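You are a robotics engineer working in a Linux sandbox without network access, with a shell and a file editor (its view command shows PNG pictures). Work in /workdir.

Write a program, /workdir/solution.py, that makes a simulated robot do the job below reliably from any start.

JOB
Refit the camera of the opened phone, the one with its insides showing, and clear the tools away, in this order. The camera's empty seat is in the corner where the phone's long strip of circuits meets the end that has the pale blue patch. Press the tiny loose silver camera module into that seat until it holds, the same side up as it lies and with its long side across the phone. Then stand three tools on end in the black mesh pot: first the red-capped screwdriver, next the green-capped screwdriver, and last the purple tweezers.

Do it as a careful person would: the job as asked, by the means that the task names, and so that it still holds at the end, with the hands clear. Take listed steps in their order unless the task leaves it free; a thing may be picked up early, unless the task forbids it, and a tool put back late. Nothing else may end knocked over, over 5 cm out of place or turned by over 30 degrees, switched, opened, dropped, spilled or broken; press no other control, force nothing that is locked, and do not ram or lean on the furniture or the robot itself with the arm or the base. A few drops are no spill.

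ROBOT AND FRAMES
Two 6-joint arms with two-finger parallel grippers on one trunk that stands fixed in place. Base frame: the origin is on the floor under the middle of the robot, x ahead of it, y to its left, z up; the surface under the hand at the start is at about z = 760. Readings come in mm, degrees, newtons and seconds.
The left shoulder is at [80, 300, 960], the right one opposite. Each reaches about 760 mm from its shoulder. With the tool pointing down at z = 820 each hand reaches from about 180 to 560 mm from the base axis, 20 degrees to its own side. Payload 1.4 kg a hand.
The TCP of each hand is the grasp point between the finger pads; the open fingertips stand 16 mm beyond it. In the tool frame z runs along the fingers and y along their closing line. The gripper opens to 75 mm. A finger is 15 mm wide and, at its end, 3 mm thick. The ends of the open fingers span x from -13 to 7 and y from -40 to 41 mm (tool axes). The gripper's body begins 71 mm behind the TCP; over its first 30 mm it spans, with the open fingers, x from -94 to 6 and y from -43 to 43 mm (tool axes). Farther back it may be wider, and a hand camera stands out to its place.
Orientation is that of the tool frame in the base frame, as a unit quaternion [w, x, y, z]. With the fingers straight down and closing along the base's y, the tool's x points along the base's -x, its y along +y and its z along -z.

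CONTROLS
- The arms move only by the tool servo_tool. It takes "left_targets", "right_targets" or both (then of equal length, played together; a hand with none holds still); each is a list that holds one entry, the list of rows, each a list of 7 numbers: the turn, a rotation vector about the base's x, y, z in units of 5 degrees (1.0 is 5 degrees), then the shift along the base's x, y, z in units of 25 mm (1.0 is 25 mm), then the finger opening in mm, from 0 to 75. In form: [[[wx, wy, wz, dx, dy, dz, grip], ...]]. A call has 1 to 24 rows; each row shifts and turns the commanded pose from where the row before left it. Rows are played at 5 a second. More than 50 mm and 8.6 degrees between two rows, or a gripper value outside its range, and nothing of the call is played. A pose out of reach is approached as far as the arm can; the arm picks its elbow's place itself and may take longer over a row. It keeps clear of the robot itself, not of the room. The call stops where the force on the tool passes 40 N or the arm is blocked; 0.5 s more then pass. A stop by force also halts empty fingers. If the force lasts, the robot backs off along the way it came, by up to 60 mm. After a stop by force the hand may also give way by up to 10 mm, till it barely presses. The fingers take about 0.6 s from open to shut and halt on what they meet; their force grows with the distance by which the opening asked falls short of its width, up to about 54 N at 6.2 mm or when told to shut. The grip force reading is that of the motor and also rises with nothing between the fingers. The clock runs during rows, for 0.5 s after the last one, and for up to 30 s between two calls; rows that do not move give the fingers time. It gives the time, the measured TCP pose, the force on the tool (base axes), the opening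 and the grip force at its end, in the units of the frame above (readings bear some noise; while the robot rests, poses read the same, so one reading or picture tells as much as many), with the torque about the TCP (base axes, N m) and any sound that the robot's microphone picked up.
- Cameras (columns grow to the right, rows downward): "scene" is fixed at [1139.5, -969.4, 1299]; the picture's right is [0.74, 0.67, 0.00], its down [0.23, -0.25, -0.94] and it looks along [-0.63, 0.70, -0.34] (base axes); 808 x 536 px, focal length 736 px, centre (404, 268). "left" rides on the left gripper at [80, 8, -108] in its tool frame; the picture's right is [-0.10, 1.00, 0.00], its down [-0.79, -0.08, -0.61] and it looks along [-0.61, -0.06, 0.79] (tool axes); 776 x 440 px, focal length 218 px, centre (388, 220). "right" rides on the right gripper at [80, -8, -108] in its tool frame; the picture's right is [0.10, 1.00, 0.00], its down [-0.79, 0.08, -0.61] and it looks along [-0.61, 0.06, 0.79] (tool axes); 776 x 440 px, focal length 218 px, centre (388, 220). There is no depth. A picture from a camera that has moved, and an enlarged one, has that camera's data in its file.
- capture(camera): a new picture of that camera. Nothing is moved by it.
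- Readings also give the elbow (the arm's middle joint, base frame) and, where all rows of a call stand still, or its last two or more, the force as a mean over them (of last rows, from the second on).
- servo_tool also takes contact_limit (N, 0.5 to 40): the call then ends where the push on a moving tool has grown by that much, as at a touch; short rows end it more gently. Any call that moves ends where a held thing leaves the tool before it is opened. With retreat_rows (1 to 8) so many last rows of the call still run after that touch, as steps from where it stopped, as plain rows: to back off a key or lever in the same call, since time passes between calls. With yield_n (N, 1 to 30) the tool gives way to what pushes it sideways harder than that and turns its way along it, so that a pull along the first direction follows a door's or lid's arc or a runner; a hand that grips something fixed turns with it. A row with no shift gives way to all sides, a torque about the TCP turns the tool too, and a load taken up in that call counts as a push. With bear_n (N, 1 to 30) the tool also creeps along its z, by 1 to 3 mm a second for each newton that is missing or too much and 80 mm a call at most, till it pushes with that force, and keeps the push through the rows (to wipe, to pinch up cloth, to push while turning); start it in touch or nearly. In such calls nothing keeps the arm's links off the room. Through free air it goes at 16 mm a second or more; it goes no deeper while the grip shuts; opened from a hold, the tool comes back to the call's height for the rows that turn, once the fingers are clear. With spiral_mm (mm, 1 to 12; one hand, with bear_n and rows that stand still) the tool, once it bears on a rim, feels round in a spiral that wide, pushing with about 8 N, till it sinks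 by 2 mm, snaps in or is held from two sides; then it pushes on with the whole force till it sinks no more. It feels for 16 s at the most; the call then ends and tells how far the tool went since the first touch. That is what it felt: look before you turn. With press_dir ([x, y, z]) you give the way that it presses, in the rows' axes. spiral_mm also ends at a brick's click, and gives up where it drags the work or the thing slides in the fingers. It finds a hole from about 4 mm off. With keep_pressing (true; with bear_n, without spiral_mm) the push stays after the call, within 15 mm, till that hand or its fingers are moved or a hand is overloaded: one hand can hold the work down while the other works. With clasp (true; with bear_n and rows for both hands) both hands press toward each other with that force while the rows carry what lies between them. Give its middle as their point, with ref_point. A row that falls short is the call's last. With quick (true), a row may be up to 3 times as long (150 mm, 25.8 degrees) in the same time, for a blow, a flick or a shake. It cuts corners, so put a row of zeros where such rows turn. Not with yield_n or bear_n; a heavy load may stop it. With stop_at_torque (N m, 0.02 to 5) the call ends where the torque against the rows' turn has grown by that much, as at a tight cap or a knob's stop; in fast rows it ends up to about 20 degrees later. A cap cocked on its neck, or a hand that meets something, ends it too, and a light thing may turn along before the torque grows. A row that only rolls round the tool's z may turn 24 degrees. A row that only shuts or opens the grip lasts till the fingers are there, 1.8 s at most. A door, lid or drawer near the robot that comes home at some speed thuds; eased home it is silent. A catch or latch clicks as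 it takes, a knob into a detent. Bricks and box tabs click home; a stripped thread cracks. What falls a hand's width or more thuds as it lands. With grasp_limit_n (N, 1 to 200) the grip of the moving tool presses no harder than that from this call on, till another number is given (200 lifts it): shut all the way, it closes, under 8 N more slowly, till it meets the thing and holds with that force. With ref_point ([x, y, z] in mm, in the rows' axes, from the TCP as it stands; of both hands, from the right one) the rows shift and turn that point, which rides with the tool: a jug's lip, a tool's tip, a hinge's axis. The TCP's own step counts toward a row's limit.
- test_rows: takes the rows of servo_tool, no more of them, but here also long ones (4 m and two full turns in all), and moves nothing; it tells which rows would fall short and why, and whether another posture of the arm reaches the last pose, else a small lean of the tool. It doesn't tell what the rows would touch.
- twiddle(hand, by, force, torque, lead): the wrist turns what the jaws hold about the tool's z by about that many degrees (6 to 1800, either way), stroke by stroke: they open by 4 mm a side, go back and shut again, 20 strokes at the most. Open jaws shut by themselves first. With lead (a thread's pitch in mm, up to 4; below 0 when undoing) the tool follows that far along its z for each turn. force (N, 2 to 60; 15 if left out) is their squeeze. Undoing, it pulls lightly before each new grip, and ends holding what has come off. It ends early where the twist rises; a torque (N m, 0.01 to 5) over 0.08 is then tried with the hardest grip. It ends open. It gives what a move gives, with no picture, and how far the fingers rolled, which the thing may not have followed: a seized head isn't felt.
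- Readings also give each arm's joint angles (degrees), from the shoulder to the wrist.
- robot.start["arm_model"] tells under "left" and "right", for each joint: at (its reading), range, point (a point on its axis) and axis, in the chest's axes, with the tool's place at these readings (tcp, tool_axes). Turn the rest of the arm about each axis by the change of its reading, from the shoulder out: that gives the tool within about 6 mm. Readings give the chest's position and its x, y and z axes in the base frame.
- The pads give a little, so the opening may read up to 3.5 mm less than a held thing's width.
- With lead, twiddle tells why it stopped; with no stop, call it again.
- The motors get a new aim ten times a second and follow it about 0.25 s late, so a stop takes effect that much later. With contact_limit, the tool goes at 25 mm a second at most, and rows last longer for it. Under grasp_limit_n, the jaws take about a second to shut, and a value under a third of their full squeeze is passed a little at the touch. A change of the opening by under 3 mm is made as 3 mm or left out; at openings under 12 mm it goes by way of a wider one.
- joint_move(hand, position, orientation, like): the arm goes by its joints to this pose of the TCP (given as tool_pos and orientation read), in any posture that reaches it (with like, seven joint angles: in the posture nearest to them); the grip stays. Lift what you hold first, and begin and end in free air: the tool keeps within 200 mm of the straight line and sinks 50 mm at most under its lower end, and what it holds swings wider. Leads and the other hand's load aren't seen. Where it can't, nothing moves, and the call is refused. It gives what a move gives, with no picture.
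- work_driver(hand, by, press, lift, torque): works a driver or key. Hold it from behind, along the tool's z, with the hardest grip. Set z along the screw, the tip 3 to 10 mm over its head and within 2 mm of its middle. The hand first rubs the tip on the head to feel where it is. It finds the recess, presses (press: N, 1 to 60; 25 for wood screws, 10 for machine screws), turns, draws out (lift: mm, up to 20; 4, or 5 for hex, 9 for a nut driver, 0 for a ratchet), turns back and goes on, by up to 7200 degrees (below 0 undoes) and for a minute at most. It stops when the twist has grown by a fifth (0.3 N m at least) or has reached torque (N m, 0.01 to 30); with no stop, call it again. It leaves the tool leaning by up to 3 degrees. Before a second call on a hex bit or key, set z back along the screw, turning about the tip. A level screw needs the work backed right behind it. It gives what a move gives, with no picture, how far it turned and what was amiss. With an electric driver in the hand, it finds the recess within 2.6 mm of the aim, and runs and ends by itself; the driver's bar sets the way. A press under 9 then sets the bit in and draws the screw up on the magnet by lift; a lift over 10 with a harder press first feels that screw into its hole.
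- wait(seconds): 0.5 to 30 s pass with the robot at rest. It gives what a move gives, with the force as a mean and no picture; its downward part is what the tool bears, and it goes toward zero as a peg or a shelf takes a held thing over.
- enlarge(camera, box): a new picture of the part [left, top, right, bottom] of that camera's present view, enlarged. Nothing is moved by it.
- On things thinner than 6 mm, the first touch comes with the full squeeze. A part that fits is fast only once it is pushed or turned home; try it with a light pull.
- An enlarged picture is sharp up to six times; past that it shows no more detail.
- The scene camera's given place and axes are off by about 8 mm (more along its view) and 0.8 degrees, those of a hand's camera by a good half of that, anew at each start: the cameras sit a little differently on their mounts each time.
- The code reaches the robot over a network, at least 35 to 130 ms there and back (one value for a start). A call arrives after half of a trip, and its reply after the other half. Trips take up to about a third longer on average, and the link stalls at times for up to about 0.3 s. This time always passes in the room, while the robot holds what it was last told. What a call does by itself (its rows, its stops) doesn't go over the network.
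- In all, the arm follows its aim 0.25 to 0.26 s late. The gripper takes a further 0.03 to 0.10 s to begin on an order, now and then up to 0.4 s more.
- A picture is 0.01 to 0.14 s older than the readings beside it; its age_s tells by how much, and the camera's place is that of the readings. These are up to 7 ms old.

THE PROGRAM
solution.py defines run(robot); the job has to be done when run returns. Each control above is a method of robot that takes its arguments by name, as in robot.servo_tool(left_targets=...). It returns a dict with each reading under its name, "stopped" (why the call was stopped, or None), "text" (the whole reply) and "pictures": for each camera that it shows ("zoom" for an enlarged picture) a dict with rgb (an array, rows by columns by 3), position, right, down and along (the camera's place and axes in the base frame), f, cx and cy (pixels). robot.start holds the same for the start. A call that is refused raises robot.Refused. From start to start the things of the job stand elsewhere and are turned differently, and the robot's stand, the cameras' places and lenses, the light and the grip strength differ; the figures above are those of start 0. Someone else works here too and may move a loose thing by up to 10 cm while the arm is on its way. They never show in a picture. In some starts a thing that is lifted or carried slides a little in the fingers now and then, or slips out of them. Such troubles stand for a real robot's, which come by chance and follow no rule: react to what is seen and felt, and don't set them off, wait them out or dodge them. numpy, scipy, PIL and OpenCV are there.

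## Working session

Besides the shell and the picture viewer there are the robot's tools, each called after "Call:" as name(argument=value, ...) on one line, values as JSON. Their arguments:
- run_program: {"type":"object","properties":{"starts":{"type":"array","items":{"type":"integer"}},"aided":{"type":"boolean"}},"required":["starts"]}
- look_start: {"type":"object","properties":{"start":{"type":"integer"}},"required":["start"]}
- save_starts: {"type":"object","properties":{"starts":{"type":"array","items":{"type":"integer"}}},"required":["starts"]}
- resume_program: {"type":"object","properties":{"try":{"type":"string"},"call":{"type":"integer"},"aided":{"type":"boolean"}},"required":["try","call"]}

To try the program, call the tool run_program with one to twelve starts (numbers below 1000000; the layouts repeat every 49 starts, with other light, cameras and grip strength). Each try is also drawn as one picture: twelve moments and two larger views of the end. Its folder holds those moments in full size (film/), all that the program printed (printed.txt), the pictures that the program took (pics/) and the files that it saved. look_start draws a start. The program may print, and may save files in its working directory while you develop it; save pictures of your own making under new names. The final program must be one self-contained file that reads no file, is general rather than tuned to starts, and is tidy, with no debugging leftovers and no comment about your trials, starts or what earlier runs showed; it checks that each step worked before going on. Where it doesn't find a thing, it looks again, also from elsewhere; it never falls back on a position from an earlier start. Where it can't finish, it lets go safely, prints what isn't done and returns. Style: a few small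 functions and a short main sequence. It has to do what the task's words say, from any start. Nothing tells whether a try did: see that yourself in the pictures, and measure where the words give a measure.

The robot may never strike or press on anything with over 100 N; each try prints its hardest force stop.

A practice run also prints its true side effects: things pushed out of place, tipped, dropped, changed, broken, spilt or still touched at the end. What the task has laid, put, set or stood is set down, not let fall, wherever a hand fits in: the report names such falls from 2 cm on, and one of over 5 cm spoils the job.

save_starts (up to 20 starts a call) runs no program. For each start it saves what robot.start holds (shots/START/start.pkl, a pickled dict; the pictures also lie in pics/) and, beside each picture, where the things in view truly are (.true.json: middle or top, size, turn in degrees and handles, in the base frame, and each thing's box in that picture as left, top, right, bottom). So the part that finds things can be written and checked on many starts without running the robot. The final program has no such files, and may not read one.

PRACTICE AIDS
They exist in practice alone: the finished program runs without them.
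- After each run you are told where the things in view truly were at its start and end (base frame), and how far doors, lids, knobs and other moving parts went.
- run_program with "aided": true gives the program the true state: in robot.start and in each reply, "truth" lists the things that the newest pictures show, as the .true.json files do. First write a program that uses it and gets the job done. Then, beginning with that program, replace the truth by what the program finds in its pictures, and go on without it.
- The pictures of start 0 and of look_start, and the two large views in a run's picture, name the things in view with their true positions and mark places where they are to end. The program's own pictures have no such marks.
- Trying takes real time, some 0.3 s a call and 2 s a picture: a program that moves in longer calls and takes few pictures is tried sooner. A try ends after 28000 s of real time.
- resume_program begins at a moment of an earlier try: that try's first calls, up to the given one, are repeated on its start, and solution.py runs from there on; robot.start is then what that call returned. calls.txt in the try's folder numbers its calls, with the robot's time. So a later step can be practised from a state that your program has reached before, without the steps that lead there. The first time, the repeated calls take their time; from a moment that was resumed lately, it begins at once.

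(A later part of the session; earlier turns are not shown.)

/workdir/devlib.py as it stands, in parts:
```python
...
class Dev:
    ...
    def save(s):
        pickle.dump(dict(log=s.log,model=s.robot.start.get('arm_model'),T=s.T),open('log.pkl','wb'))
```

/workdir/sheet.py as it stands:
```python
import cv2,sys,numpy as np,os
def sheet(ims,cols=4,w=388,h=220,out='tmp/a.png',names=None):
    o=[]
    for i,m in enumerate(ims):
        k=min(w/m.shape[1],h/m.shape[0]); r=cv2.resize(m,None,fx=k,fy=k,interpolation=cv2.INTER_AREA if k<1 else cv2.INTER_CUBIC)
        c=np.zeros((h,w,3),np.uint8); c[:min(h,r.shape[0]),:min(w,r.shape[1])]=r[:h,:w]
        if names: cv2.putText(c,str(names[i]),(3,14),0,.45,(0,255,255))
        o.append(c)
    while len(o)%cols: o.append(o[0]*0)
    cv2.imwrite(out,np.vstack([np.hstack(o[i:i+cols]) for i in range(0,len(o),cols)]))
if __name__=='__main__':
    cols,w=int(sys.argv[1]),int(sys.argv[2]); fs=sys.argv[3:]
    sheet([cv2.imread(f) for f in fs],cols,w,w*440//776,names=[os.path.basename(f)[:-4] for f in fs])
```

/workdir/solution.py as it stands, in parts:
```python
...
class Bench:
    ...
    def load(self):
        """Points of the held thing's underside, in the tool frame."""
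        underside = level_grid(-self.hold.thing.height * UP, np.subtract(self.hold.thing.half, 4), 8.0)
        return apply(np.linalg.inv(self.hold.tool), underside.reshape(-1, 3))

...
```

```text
truly, at the start (base frame, mm): opened phone middle [387.0, -155.0, 763.0], turned 0.0 degrees; red-capped screwdriver middle [378.0, -317.0, 766.0], turned 87.0 degrees; pen pot middle [542.0, -241.0, 809.0], turned -39.0 degrees; green-capped screwdriver middle [382.0, -360.0, 766.0], turned 87.0 degrees; purple tweezers middle [373.0, -416.0, 764.0], turned 180.0 degrees; red swivel cap middle [439.0, -309.0, 770.0], turned to -2.9 degrees (shut 0.0, open 360.0); green swivel cap middle [443.0, -352.0, 770.0], turned to -2.9 degrees (shut 0.0, open 360.0); steel pry card middle [363.0, -360.0, 760.0], turned -138.0 degrees; steel tweezers middle [443.0, -375.0, 763.0], turned -154.0 degrees; steel tweezers leg middle [448.0, -379.0, 763.0], turned to -0.0 degrees (shut 0.0, open 1.0); camera module middle [440.0, -220.0, 761.0], turned -82.0 degrees; purple tweezers leg middle [375.0, -419.0, 764.0], turned to -0.0 degrees (shut 0.0, open 1.0); heating plate switch middle [363.0, -468.0, 780.0], turned to -11.0 degrees (shut -11.0, open 11.0); tape roll middle [516.0, -420.0, 770.0], turned -160.0 degrees; bubble wrap middle [532.0, -416.0, 761.0], its own corners [[483.0, -364.0, 761.0], [477.0, -460.0, 761.0], [580.0, -468.0, 761.0], [587.0, -372.0, 761.0]], 100% lying open; cracked black phone middle [405.0, -54.0, 764.0], turned -88.0 degrees
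truly, at the end (base frame, mm): opened phone middle [387.0, -155.0, 763.0], turned 0.0 degrees; red-capped screwdriver middle [552.0, -245.0, 813.0], turned -20.0 degrees; pen pot middle [543.0, -241.0, 809.0], turned -39.0 degrees; green-capped screwdriver middle [542.0, -248.0, 814.0], turned -22.0 degrees; purple tweezers middle [539.0, -236.0, 820.0], turned -172.0 degrees; steel pry card middle [363.0, -361.0, 760.0], turned -138.0 degrees; steel tweezers middle [443.0, -375.0, 763.0], turned -156.0 degrees; steel tweezers leg middle [448.0, -379.0, 763.0], turned to -0.0 degrees (shut 0.0, open 1.0); purple tweezers leg middle [540.0, -238.0, 823.0], turned to -0.0 degrees (shut 0.0, open 1.0); green swivel cap middle [572.0, -264.0, 866.0], turned to -29.0 degrees (shut 0.0, open 360.0); red swivel cap middle [565.0, -212.0, 864.0], turned to 8.1 degrees (shut 0.0, open 360.0); heating plate switch middle [363.0, -468.0, 780.0], turned to -11.0 degrees (shut -11.0, open 11.0); camera module middle [319.0, -136.0, 763.0], turned -179.0 degrees; tape roll middle [516.0, -420.0, 770.0], turned -160.0 degrees; bubble wrap middle [532.0, -416.0, 761.0], its own corners [[483.0, -364.0, 761.0], [477.0, -460.0, 761.0], [581.0, -468.0, 761.0], [587.0, -372.0, 761.0]], 100% lying open; white phone middle [406.0, 29.0, 765.0], turned -85.0 degrees
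truly, parts that move: red swivel cap turns from 0 (shut) to 360 (open) degrees: -2.9 at the start, -2.9 to 9 on the way, 8.1 at the end; green swivel cap turns from 0 (shut) to 360 (open) degrees: -2.9 at the start, -29.6 to 9.7 on the way, -29 at the end; steel tweezers leg turns from 0 (shut) to 1 (open) degrees: -0 at the start, -0 to -0 on the way, -0 at the end; purple tweezers leg turns from 0 (shut) to 1 (open) degrees: -0 at the start, -0 to 0.1 on the way, -0 at the end; heating plate switch turns from -11 (shut) to 11 (open) degrees: -11 at the start, -11 to -11 on the way, -11 at the end; white phone side key slides from 0 (shut) to 1 (open) mm: -0 at the start, -0 to -0 on the way, -0 at the end; cracked black phone side key slides from 0 (shut) to 1 (open) mm: -0 at the start, -0 to -0 on the way, -0 at the end; heating plate dial turns from 0 (shut) to 240 (open) degrees: 0 at the start, 0 to 0 on the way, 0 at the end
Trying again: stopped in row 9 (right hand): the held thing left the tool
Trying again: stopped in row 3 (right hand): the held thing left the tool
Trying again: stopped in row 6 (right hand): the held thing left the tool
Trying again: stopped in row 5 (right hand): the held thing left the tool
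The job is done.

start 404: the program ran to its end; ended at 515 s after 348 calls; force stops 0; side effects: none; picture: runs/072_start404/film.png
truly, at the start (base frame, mm): opened phone middle [326.0, -203.0, 763.0], turned 110.0 degrees; red-capped screwdriver middle [378.0, -317.0, 766.0], turned 87.0 degrees; pen pot middle [519.0, -222.0, 809.0], turned 29.0 degrees; green-capped screwdriver middle [382.0, -360.0, 766.0], turned 87.0 degrees; purple tweezers middle [503.0, -363.0, 766.0], turned 39.0 degrees; red swivel cap middle [439.0, -309.0, 770.0], turned to -2.9 degrees (shut 0.0, open 360.0); green swivel cap middle [443.0, -352.0, 770.0], turned to -2.9 degrees (shut 0.0, open 360.0); steel pry card middle [363.0, -360.0, 760.0], turned -138.0 degrees; steel tweezers middle [443.0, -375.0, 763.0], turned -154.0 degrees; steel tweezers leg middle [448.0, -379.0, 763.0], turned to -0.0 degrees (shut 0.0, open 1.0); camera module middle [440.0, -220.0, 761.0], turned -82.0 degrees; opened phone side key middle [304.0, -254.0, 764.0], slid to -0.0 (shut 0.0, open 1.0); purple tweezers leg middle [499.0, -363.0, 766.0], turned to -0.0 degrees (shut 0.0, open 1.0); heating plate switch middle [363.0, -468.0, 780.0], turned to -11.0 degrees (shut -11.0, open 11.0); tape roll middle [516.0, -420.0, 770.0], turned -160.0 degrees; bubble wrap middle [532.0, -416.0, 761.0], its own corners [[483.0, -364.0, 761.0], [477.0, -460.0, 761.0], [581.0, -468.0, 761.0], [587.0, -372.0, 761.0]], 100% lying open
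truly, at the end (base frame, mm): opened phone middle [326.0, -203.0, 763.0], turned 110.0 degrees; red-capped screwdriver middle [524.0, -223.0, 813.0], turned 100.0 degrees; pen pot middle [519.0, -221.0, 809.0], turned 29.0 degrees; green-capped screwdriver middle [513.0, -235.0, 814.0], turned 15.0 degrees; purple tweezers middle [516.0, -222.0, 819.0], turned 177.0 degrees; green swivel cap middle [545.0, -246.0, 866.0], turned to 6.7 degrees (shut 0.0, open 360.0); purple tweezers leg middle [518.0, -225.0, 821.0], turned to -0.0 degrees (shut 0.0, open 1.0); red swivel cap middle [540.0, -192.0, 865.0], turned to -13.6 degrees (shut 0.0, open 360.0); steel pry card middle [363.0, -360.0, 760.0], turned -138.0 degrees; camera module middle [332.0, -274.0, 763.0], turned -69.0 degrees; steel tweezers middle [443.0, -375.0, 763.0], turned -153.0 degrees; steel tweezers leg middle [448.0, -379.0, 763.0], turned to -0.0 degrees (shut 0.0, open 1.0); opened phone side key middle [304.0, -254.0, 764.0], slid to -0.0 (shut 0.0, open 1.0); heating plate switch middle [363.0, -468.0, 780.0], turned to -11.0 degrees (shut -11.0, open 11.0); tape roll middle [516.0, -420.0, 770.0], turned -160.0 degrees; bubble wrap middle [532.0, -416.0, 761.0], its own corners [[483.0, -364.0, 761.0], [477.0, -460.0, 761.0], [581.0, -468.0, 761.0], [587.0, -372.0, 761.0]], 100% lying open
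truly, parts that move: red swivel cap turns from 0 (shut) to 360 (open) degrees: -2.9 at the start, -13.6 to 5.9 on the way, -13.6 at the end; green swivel cap turns from 0 (shut) to 360 (open) degrees: -2.9 at the start, -2.9 to 6.7 on the way, 6.7 at the end; steel tweezers leg turns from 0 (shut) to 1 (open) degrees: -0 at the start, -0 to -0 on the way, -0 at the end; opened phone side key slides from 0 (shut) to 1 (open) mm: -0 at the start, -0 to -0 on the way, -0 at the end; purple tweezers leg turns from 0 (shut) to 1 (open) degrees: -0 at the start, -0 to 1.1 on the way, -0 at the end; heating plate switch turns from -11 (shut) to 11 (open) degrees: -11 at the start, -11 to -11 on the way, -11 at the end; white phone side key slides from 0 (shut) to 1 (open) mm: -0 at the start, -0 to -0 on the way, -0 at the end; cracked black phone side key slides from 0 (shut) to 1 (open) mm: -0 at the start, -0 to -0 on the way, -0 at the end
The job is done.

start 405: the program ran to its end; ended at 453 s after 325 calls; force stops 0; side effects: none; picture: runs/072_start405/film.png
truly, at the start (base frame, mm): opened phone middle [309.0, -148.0, 763.0], turned 179.0 degrees; red-capped screwdriver middle [378.0, -267.0, 766.0], turned 87.0 degrees; pen pot middle [545.0, -193.0, 809.0], turned 8.0 degrees; green-capped screwdriver middle [382.0, -310.0, 766.0], turned 87.0 degrees; purple tweezers middle [331.0, -376.0, 764.0], turned 172.0 degrees; green swivel cap middle [443.0, -302.0, 770.0], turned to -2.9 degrees (shut 0.0, open 360.0); steel pry card middle [363.0, -310.0, 760.0], turned -138.0 degrees; red swivel cap middle [439.0, -259.0, 770.0], turned to -2.9 degrees (shut 0.0, open 360.0); steel tweezers leg middle [448.0, -329.0, 763.0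], turned to -0.0 degrees (shut 0.0, open 1.0); steel tweezers middle [443.0, -325.0, 763.0], turned -154.0 degrees; purple tweezers leg middle [333.0, -379.0, 764.0], turned to -0.0 degrees (shut 0.0, open 1.0); heating plate switch middle [363.0, -418.0, 780.0], turned to -11.0 degrees (shut -11.0, open 11.0); opened phone side key middle [349.0, -186.0, 764.0], slid to -0.0 (shut 0.0, open 1.0); tape roll middle [516.0, -370.0, 770.0], turned -160.0 degrees; camera module middle [440.0, -170.0, 761.0], turned -82.0 degrees; bubble wrap middle [532.0, -366.0, 761.0], its own corners [[483.0, -314.0, 761.0], [477.0, -410.0, 761.0], [580.0, -418.0, 761.0], [587.0, -322.0, 761.0]], 100% lying open
truly, at the end (base frame, mm): opened phone middle [309.0, -148.0, 763.0], turned 179.0 degrees; red-capped screwdriver middle [555.0, -197.0, 813.0], turned -61.0 degrees; pen pot middle [548.0, -192.0, 809.0], turned 8.0 degrees; green-capped screwdriver middle [545.0, -197.0, 813.0], turned 22.0 degrees; purple tweezers middle [540.0, -192.0, 821.0], turned -172.0 degrees; steel pry card middle [363.0, -310.0, 760.0], turned -138.0 degrees; steel tweezers leg middle [449.0, -330.0, 763.0], turned to -0.0 degrees (shut 0.0, open 1.0); steel tweezers middle [444.0, -326.0, 763.0], turned -158.0 degrees; heating plate switch middle [363.0, -418.0, 780.0], turned to -11.0 degrees (shut -11.0, open 11.0); opened phone side key middle [349.0, -186.0, 764.0], slid to -0.0 (shut 0.0, open 1.0); camera module middle [378.0, -167.0, 763.0], turned 180.0 degrees; green swivel cap middle [572.0, -219.0, 864.0], turned to -17.6 degrees (shut 0.0, open 360.0); purple tweezers leg middle [541.0, -194.0, 824.0], turned to -0.0 degrees (shut 0.0, open 1.0); tape roll middle [516.0, -370.0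, 770.0], turned -160.0 degrees; white phone middle [406.0, 79.0, 765.0], turned -85.0 degrees; yellowed phone case middle [406.0, 79.0, 765.0], turned -85.0 degrees
truly, parts that move: green swivel cap turns from 0 (shut) to 360 (open) degrees: -2.9 at the start, -17.6 to 1.2 on the way, -17.6 at the end; red swivel cap turns from 0 (shut) to 360 (open) degrees: -2.9 at the start, -27.4 to -2.7 on the way, -24.4 at the end; steel tweezers leg turns from 0 (shut) to 1 (open) degrees: -0 at the start, -0 to -0 on the way, -0 at the end; purple tweezers leg turns from 0 (shut) to 1 (open) degrees: -0 at the start, -0 to -0 on the way, -0 at the end; heating plate switch turns from -11 (shut) to 11 (open) degrees: -11 at the start, -11 to -11 on the way, -11 at the end; opened phone side key slides from 0 (shut) to 1 (open) mm: -0 at the start, -0 to -0 on the way, -0 at the end; cracked black phone side key slides from 0 (shut) to 1 (open) mm: -0 at the start, -0 to -0 on the way, -0 at the end; white phone side key slides from 0 (shut) to 1 (open) mm: -0 at the start, -0 to -0 on the way, -0 at the end
Trying again: the pair of purple tweezers is not where it should be
The job is done.

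start 406: the program ran to its end; ended at 570 s after 414 calls; force stops 0; side effects: none; picture: runs/072_start406/film.png
truly, at the start (base frame, mm): opened phone middle [379.0, -145.0, 763.0], turned 84.0 degrees; red-capped screwdriver middle [478.0, -267.0, 766.0], turned 87.0 degrees; pen pot middle [627.0, -181.0, 809.0], turned 10.0 degrees; green-capped screwdriver middle [482.0, -310.0, 766.0], turned 87.0 degrees; purple tweezers middle [603.0, -313.0, 766.0], turned 39.0 degrees; steel pry card middle [463.0, -310.0, 760.0], turned -138.0 degrees; heating plate switch middle [463.0, -418.0, 780.0], turned to -11.0 degrees (shut -11.0, open 11.0); opened phone side key middle [337.0, -181.0, 764.0], slid to -0.0 (shut 0.0, open 1.0); green swivel cap middle [543.0, -302.0, 770.0], turned to -2.9 degrees (shut 0.0, open 360.0); red swivel cap middle [539.0, -259.0, 770.0], turned to -2.9 degrees (shut 0.0, open 360.0); steel tweezers leg middle [548.0, -329.0, 763.0], turned to -0.0 degrees (shut 0.0, open 1.0); steel tweezers middle [543.0, -325.0, 763.0], turned -154.0 degrees; camera module middle [540.0, -170.0, 761.0], turned -82.0 degrees; purple tweezers leg middle [599.0, -313.0, 766.0], turned to -0.0 degrees (shut 0.0, open 1.0); tape roll middle [616.0, -370.0, 770.0], turned -160.0 degrees; heating plate dial middle [464.0, -541.0, 788.0], turned to 0.0 degrees (shut 0.0, open 240.0)
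truly, at the end (base frame, mm): opened phone middle [379.0, -145.0, 763.0], turned 84.0 degrees; red-capped screwdriver middle [630.0, -184.0, 813.0], turned 88.0 degrees; pen pot middle [626.0, -181.0, 809.0], turned 10.0 degrees; green-capped screwdriver middle [622.0, -194.0, 813.0], turned 87.0 degrees; purple tweezers middle [623.0, -181.0, 819.0], turned -178.0 degrees; steel pry card middle [463.0, -310.0, 760.0], turned -138.0 degrees; camera module middle [354.0, -211.0, 763.0], turned -97.0 degrees; heating plate switch middle [463.0, -418.0, 780.0], turned to -11.0 degrees (shut -11.0, open 11.0); steel tweezers leg middle [548.0, -329.0, 763.0], turned to -0.0 degrees (shut 0.0, open 1.0); steel tweezers middle [543.0, -325.0, 763.0], turned -154.0 degrees; white phone middle [506.0, 79.0, 765.0], turned -85.0 degrees; yellowed phone case middle [506.0, 79.0, 765.0], turned -85.0 degrees; purple tweezers leg middle [624.0, -184.0, 821.0], turned to -0.0 degrees (shut 0.0, open 1.0); green swivel cap middle [655.0, -201.0, 865.0], turned to -5.2 degrees (shut 0.0, open 360.0); tape roll middle [616.0, -370.0, 770.0], turned -160.0 degrees; heating plate dial middle [464.0, -541.0, 788.0], turned to 0.0 degrees (shut 0.0, open 240.0)
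truly, parts that move: heating plate switch turns from -11 (shut) to 11 (open) degrees: -11 at the start, -11 to -11 on the way, -11 at the end; opened phone side key slides from 0 (shut) to 1 (open) mm: -0 at the start, -0 to -0 on the way, -0 at the end; green swivel cap turns from 0 (shut) to 360 (open) degrees: -2.9 at the start, -5.4 to -2.9 on the way, -5.2 at the end; red swivel cap turns from 0 (shut) to 360 (open) degrees: -2.9 at the start, -4 to 28.5 on the way, 24.7 at the end; steel tweezers leg turns from 0 (shut) to 1 (open) degrees: -0 at the start, -0 to -0 on the way, -0 at the end; purple tweezers leg turns from 0 (shut) to 1 (open) degrees: -0 at the start, -0 to 1.1 on the way, -0 at the end; heating plate dial turns from 0 (shut) to 240 (open) degrees: 0 at the start, 0 to 0 on the way, 0 at the end; cracked black phone side key slides from 0 (shut) to 1 (open) mm: -0 at the start, -0 to -0 on the way, -0 at the end
The job is done.

start 407: the program ran to its end; ended at 504 s after 357 calls; force stops 0; side effects: none; picture: runs/072_start407/film.png
truly, at the start (base frame, mm): opened phone middle [373.0, -187.0, 763.0], turned -179.0 degrees; red-capped screwdriver middle [428.0, -267.0, 766.0], turned 87.0 degrees; pen pot middle [598.0, -196.0, 809.0], turned -165.0 degrees; green-capped screwdriver middle [432.0, -310.0, 766.0], turned 87.0 degrees; purple tweezers middle [553.0, -313.0, 766.0], turned 39.0 degrees; steel pry card middle [413.0, -310.0, 760.0], turned -138.0 degrees; green swivel cap middle [493.0, -302.0, 770.0], turned to -2.9 degrees (shut 0.0, open 360.0); red swivel cap middle [489.0, -259.0, 770.0], turned to -2.9 degrees (shut 0.0, open 360.0); heating plate switch middle [413.0, -418.0,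 780.0], turned to -11.0 degrees (shut -11.0, open 11.0); steel tweezers leg middle [498.0, -329.0, 763.0], turned to -0.0 degrees (shut 0.0, open 1.0); steel tweezers middle [493.0, -325.0, 763.0], turned -154.0 degrees; purple tweezers leg middle [549.0, -313.0, 766.0], turned to -0.0 degrees (shut 0.0, open 1.0); camera module middle [490.0, -170.0, 761.0], turned -82.0 degrees; tape roll middle [566.0, -370.0, 770.0], turned -160.0 degrees; bubble wrap middle [582.0, -366.0, 761.0], its own corners [[533.0, -314.0, 761.0], [527.0, -410.0, 761.0], [631.0, -418.0, 761.0], [637.0, -322.0, 761.0]], 100% lying open; screen heating plate middle [511.0, -494.0, 771.0], turned -93.0 degrees
truly, at the end (base frame, mm): opened phone middle [373.0, -187.0, 763.0], turned -179.0 degrees; red-capped screwdriver middle [601.0, -200.0, 813.0], turned -171.0 degrees; pen pot middle [597.0, -198.0, 809.0], turned -166.0 degrees; green-capped screwdriver middle [592.0, -210.0, 813.0], turned 12.0 degrees; purple tweezers middle [593.0, -197.0, 819.0], turned 174.0 degrees; steel pry card middle [413.0, -310.0, 760.0], turned -138.0 degrees; opened phone side key middle [414.0, -224.0, 764.0], slid to -0.0 (shut 0.0, open 1.0); heating plate switch middle [413.0, -418.0, 780.0], turned to -11.0 degrees (shut -11.0, open 11.0); camera module middle [442.0, -205.0, 763.0], turned 2.0 degrees; steel tweezers leg middle [498.0, -329.0, 763.0], turned to -0.0 degrees (shut 0.0, open 1.0); steel tweezers middle [493.0, -325.0, 763.0], turned -154.0 degrees; purple tweezers leg middle [595.0, -200.0, 821.0], turned to -0.0 degrees (shut 0.0, open 1.0); green swivel cap middle [624.0, -221.0, 865.0], turned to -3.0 degrees (shut 0.0, open 360.0); tape roll middle [566.0, -370.0, 770.0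], turned -160.0 degrees; white phone middle [456.0, 79.0, 765.0], turned -85.0 degrees; yellowed phone case middle [456.0, 79.0, 765.0], turned -85.0 degrees
truly, parts that move: green swivel cap turns from 0 (shut) to 360 (open) degrees: -2.9 at the start, -4.4 to -2.9 on the way, -3 at the end; red swivel cap turns from 0 (shut) to 360 (open) degrees: -2.9 at the start, -9.5 to -2.4 on the way, -8.8 at the end; heating plate switch turns from -11 (shut) to 11 (open) degrees: -11 at the start, -11 to -11 on the way, -11 at the end; steel tweezers leg turns from 0 (shut) to 1 (open) degrees: -0 at the start, -0 to -0 on the way, -0 at the end; purple tweezers leg turns from 0 (shut) to 1 (open) degrees: -0 at the start, -0 to 1.1 on the way, -0 at the end; heating plate dial turns from 0 (shut) to 240 (open) degrees: 0 at the start, 0 to 0 on the way, 0 at the end; opened phone side key slides from 0 (shut) to 1 (open) mm: -0 at the start, -0 to -0 on the way, -0 at the end; white phone side key slides from 0 (shut) to 1 (open) mm: -0 at the start, -0 to -0 on the way, -0 at the end
The job is done.

start 408: the program ran to its end; ended at 1033 s after 765 calls; force stops 0; side effects: none; picture: runs/072_start408/film.png
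truly, at the start (base frame, mm): opened phone middle [338.0, -156.0, 763.0], turned -80.0 degrees; red-capped screwdriver middle [378.0, -267.0, 766.0], turned 87.0 degrees; pen pot middle [522.0, -117.0, 809.0], turned -71.0 degrees; green-capped screwdriver middle [382.0, -310.0, 766.0], turned 87.0 degrees; purple tweezers middle [503.0, -313.0, 766.0], turned 39.0 degrees; green swivel cap middle [443.0, -302.0, 770.0], turned to -2.9 degrees (shut 0.0, open 360.0); red swivel cap middle [439.0, -259.0, 770.0], turned to -2.9 degrees (shut 0.0, open 360.0); steel pry card middle [363.0, -310.0, 760.0], turned -138.0 degrees; steel tweezers leg middle [448.0, -329.0, 763.0], turned to -0.0 degrees (shut 0.0, open 1.0); steel tweezers middle [443.0, -325.0, 763.0], turned -154.0 degrees; purple tweezers leg middle [499.0, -313.0, 766.0], turned to -0.0 degrees (shut 0.0, open 1.0); heating plate switch middle [363.0, -418.0, 780.0], turned to -11.0 degrees (shut -11.0, open 11.0); tape roll middle [516.0, -370.0, 770.0], turned -160.0 degrees; camera module middle [440.0, -170.0, 761.0], turned -82.0 degrees; bubble wrap middle [532.0, -366.0, 761.0], its own corners [[483.0, -314.0, 761.0], [477.0, -410.0, 761.0], [581.0, -418.0, 761.0], [587.0, -322.0, 761.0]], 100% lying open; screen heating plate middle [461.0, -494.0, 771.0], turned -93.0 degrees
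truly, at the end (base frame, mm): opened phone middle [333.0, -148.0, 763.0], turned -82.0 degrees; red-capped screwdriver middle [532.0, -104.0, 818.0], turned 46.0 degrees; pen pot middle [523.0, -117.0, 809.0], turned -71.0 degrees; green-capped screwdriver middle [524.0, -118.0, 813.0], turned -53.0 degrees; purple tweezers middle [518.0, -119.0, 820.0], turned -155.0 degrees; steel pry card middle [363.0, -310.0, 760.0], turned -138.0 degrees; steel tweezers leg middle [448.0, -329.0, 763.0], turned to -0.0 degrees (shut 0.0, open 1.0); steel tweezers middle [443.0, -325.0, 763.0], turned -154.0 degrees; heating plate switch middle [363.0, -418.0, 780.0], turned to -11.0 degrees (shut -11.0, open 11.0); tape roll middle [516.0, -370.0, 770.0], turned -160.0 degrees; bubble wrap middle [532.0, -366.0, 761.0], its own corners [[483.0, -314.0, 761.0], [477.0, -410.0, 761.0], [581.0, -418.0, 761.0], [587.0, -322.0, 761.0]], 100% lying open; purple tweezers leg middle [521.0, -121.0, 822.0], turned to -0.0 degrees (shut 0.0, open 1.0); white phone middle [406.0, 79.0, 765.0], turned -85.0 degrees; yellowed phone case middle [406.0, 79.0, 765.0], turned -85.0 degrees; green swivel cap middle [559.0, -123.0, 864.0], turned to 1.9 degrees (shut 0.0, open 360.0); lid middle [530.0, 73.0, 852.0], turned 14.0 degrees
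truly, parts that move: green swivel cap turns from 0 (shut) to 360 (open) degrees: -2.9 at the start, -5.5 to 5.7 on the way, 1.9 at the end; red swivel cap turns from 0 (shut) to 360 (open) degrees: -2.9 at the start, -7.1 to -2.9 on the way, -3 at the end; steel tweezers leg turns from 0 (shut) to 1 (open) degrees: -0 at the start, -0 to -0 on the way, -0 at the end; purple tweezers leg turns from 0 (shut) to 1 (open) degrees: -0 at the start, -0 to 1.1 on the way, -0 at the end; heating plate switch turns from -11 (shut) to 11 (open) degrees: -11 at the start, -11 to -11 on the way, -11 at the end; heating plate dial turns from 0 (shut) to 240 (open) degrees: 0 at the start, 0 to 0 on the way, 0 at the end; cracked black phone side key slides from 0 (shut) to 1 (open) mm: -0 at the start, -0 to -0 on the way, -0 at the end; opened phone side key slides from 0 (shut) to 1 (open) mm: -0 at the start, -0 to -0 on the way, -0 at the end
Trying again: stopped in row 2 (right hand): the held thing left the tool
Trying again: the fingers missed the camera module
Trying again: stopped in row 6 (right hand): the held thing left the tool
Trying again: stopped in row 10 (right hand): the held thing left the tool
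The job is done.
```

```bash
cd /workdir
python - <<'E'
import numpy as np
R={397:((328,-150,87),(306,-217,763,-92)),398:((464,-142,-83),(475,-72,763,-83)),400:((440,-205,102),(436,-276,763,-79)),401:((383,-153,54),(327,-197,763,-126)),403:((387,-155,0),(319,-136,763,-179)),404:((326,-203,110),(332,-274,763,-69)),405:((309,-148,179),(378,-167,763,180)),406:((379,-145,84),(354,-211,763,-97)),407:((373,-187,-179),(442,-205,763,2))}
for s,((x,y,a),(mx,my,mz,ma)) in R.items():
    c,n=np.cos(np.radians(a)),np.sin(np.radians(a)); d=np.array([mx-x,my-y]); l=np.array([c*d[0]+n*d[1],-n*d[0]+c*d[1]])
    print(s,'off seat',(l-[-68.5,18.6]).round(1),'z',mz,'turn',(ma-a+90)%180-90)
E
for s in 399 402 408; do ls runs/072_start$s/pics | grep zoom.png | tr '\n' ' '; echo; done; ls runs/072_start408/film | head -20
```

```text
397 off seat [ 0.4 -0.1] z 763 turn 1
398 off seat [0.4 0.8] z 763 turn 0
400 off seat [-0.1  0.1] z 763 turn -1
401 off seat [-0.   0.8] z 763 turn 0
403 off seat [0.5 0.4] z 763 turn 1
404 off seat [-0.3  0. ] z 763 turn 1
405 off seat [-0.8 -0.8] z 763 turn 1
406 off seat [ 0.2 -0.6] z 763 turn -1
407 off seat [-0.2  0.6] z 763 turn 1
080_zoom.png 104_zoom.png 127_zoom.png 137_zoom.png 154_zoom.png 181_zoom.png 218_zoom.png 283_zoom.png 349_zoom.png 388_zoom.png 437_zoom.png 
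084_zoom.png 147_zoom.png 166_zoom.png 178_zoom.png 184_zoom.png 200_zoom.png 228_zoom.png 280_zoom.png 340_zoom.png 399_zoom.png 
079_zoom.png 099_zoom.png 128_zoom.png 131_zoom.png 135_zoom.png 138_zoom.png 143_zoom.png 152_zoom.png 187_zoom.png 191_zoom.png 195_zoom.png 199_zoom.png 202_zoom.png 209_zoom.png 242_zoom.png 271_zoom.png 293_zoom.png 296_zoom.png 299_zoom.png 302_zoom.png 305_zoom.png 314_zoom.png 350_zoom.png 354_zoom.png 357_zoom.png 360_zoom.png 363_zoom.png 370_zoom.png 401_zoom.png 425_zoom.png 436_zoom.png 460_zoom.png 484_zoom.png 502_zoom.png 512_zoom.png 518_zoom.png 531_zoom.png 556_zoom.png 621_zoom.png 656_zoom.png 715_zoom.png 766_zoom.png 
00_0s.png
01_95s.png
02_168s.png
03_358s.png
04_468s.png
05_603s.png
06_713s.png
07_811s.png
08_842s.png
09_916s.png
10_981s.png
11_1033s.png
```

```bash
cd /workdir && python sheet.py 3 520 runs/072_start399/pics/{137,154,181}_zoom.png runs/072_start402/pics/{178,184,200}_zoom.png runs/072_start408/pics/{512,518,531}_zoom.png
```

```text
(no output)
```

View /workdir/tmp/a.png

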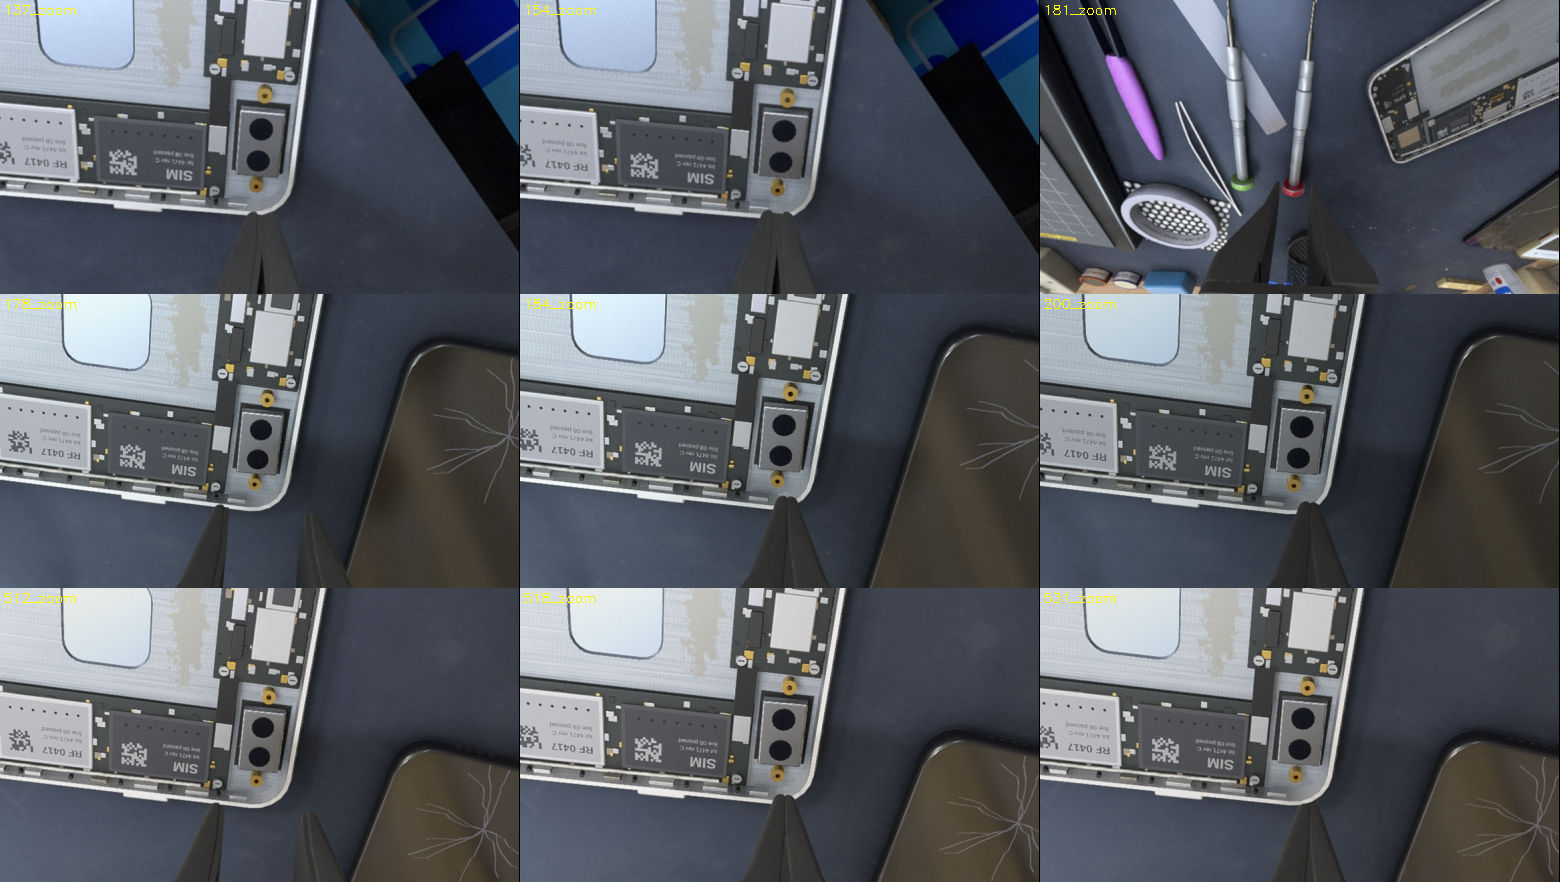

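View /workdir/runs/072_start408/film.png

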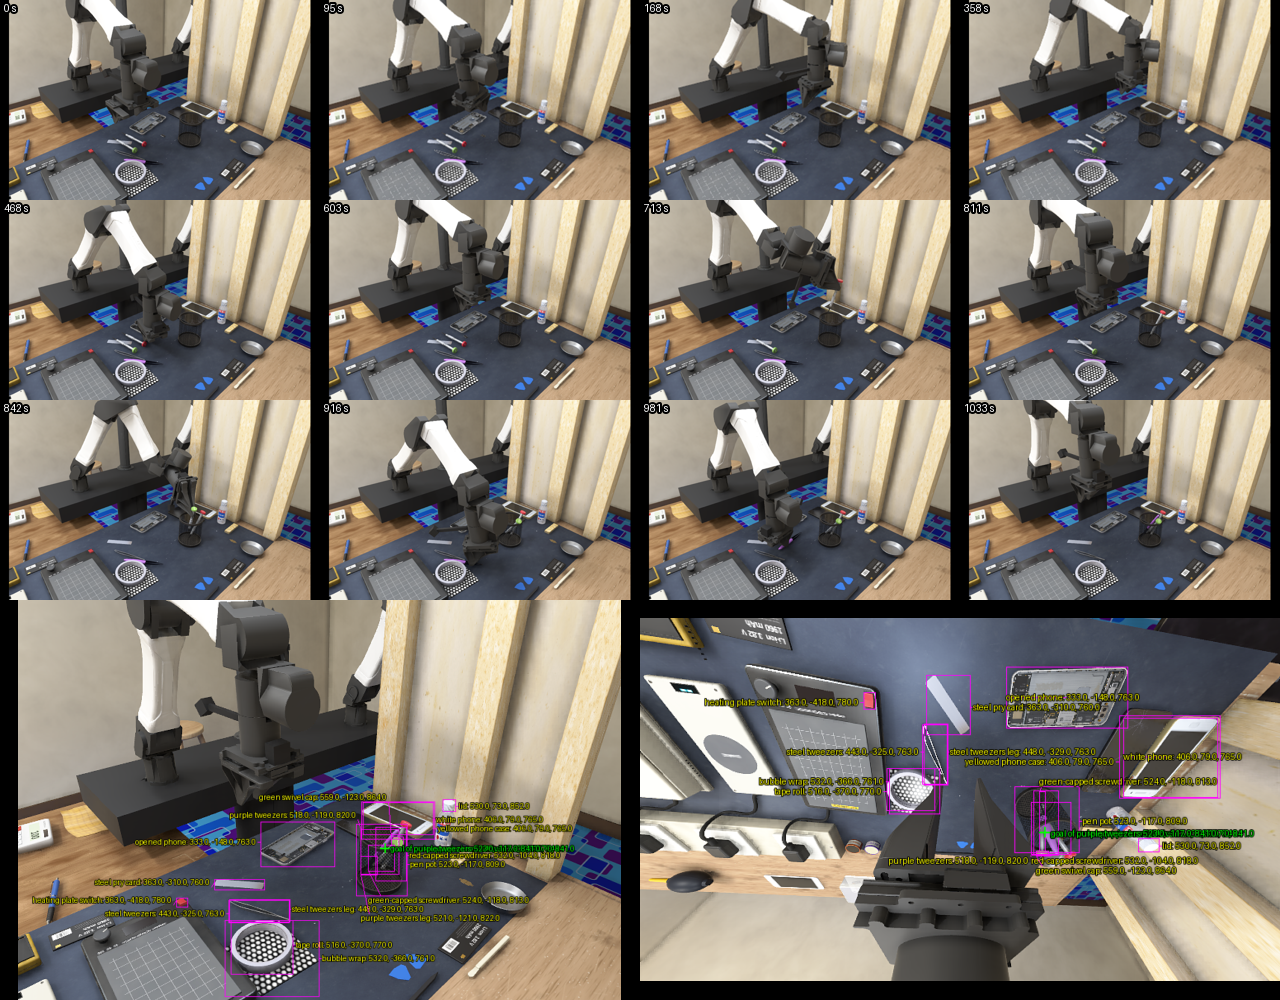

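```bash
cd /workdir && python - <<'E'
import glob,json,cv2,numpy as np
from PIL import Image
P={397:(596,-183),398:(625,-180),399:(591,-203),400:(628,-154),401:(583,-135),402:(568,-186),403:(543,-241),404:(519,-221),405:(548,-192),406:(626,-181),407:(597,-198),408:(523,-117)}
ims=[]
for s,p in P.items():
    f=sorted(glob.glob('runs/072_start%d/pics/*_scene.json'%s),key=lambda n:int(n.split('/')[-1].split('_')[0]))[-1]; J=json.load(open(f))
    im=np.array(Image.open(f[:-5]+'.png').convert('RGB')); d=np.array([*p,820.])-J['position']
    u=J['cx']+J['f']*(d@J['right'])/(d@J['along']); v=J['cy']+J['f']*(d@J['down'])/(d@J['along'])
    c=cv2.resize(cv2.getRectSubPix(im,(90,110),(u,v)),None,fx=2.8,fy=2.8,interpolation=cv2.INTER_CUBIC); cv2.putText(c,str(s),(4,18),0,0.6,(255,255,0),2); ims.append(c)
Image.fromarray(np.vstack([np.hstack(ims[:6]),np.hstack(ims[6:])])).save('tmp/a.png')
E
cmp solution.py tmp/final_v16.py && echo "solution.py is the tested final build"; grep -n -E "^import|^from" solution.py; grep -n -i -E "start [0-9]|trial|run [0-9]|earlier|debug|pickle|open\(|truth" solution.py; grep -c "#" solution.py; grep -n "print(" solution.py
```

```text
solution.py is the tested final build
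7:from collections import namedtuple
8:from contextlib import suppress
9:from functools import cache, lru_cache, partial
10:from itertools import product
12:import cv2
13:import numpy as np
14:from scipy.ndimage import maximum_filter
15:from scipy.optimize import least_squares, minimize
16:from scipy.spatial import ConvexHull
17:from scipy.spatial.transform import Rotation
20
1202:            print(f"Trying again: {trouble}")
1216:    print("Not done: " + "; ".join(step[0] for step in todo) if todo else "The job is done.")
```

View /workdir/tmp/a.png

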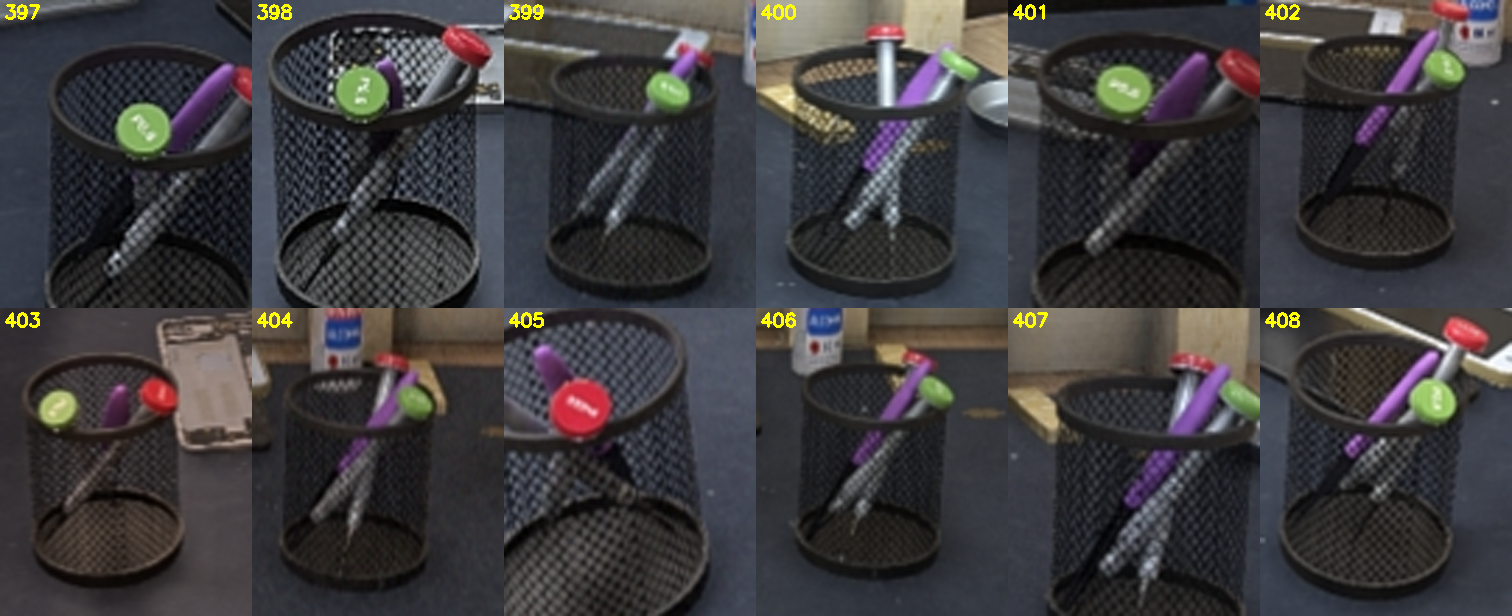

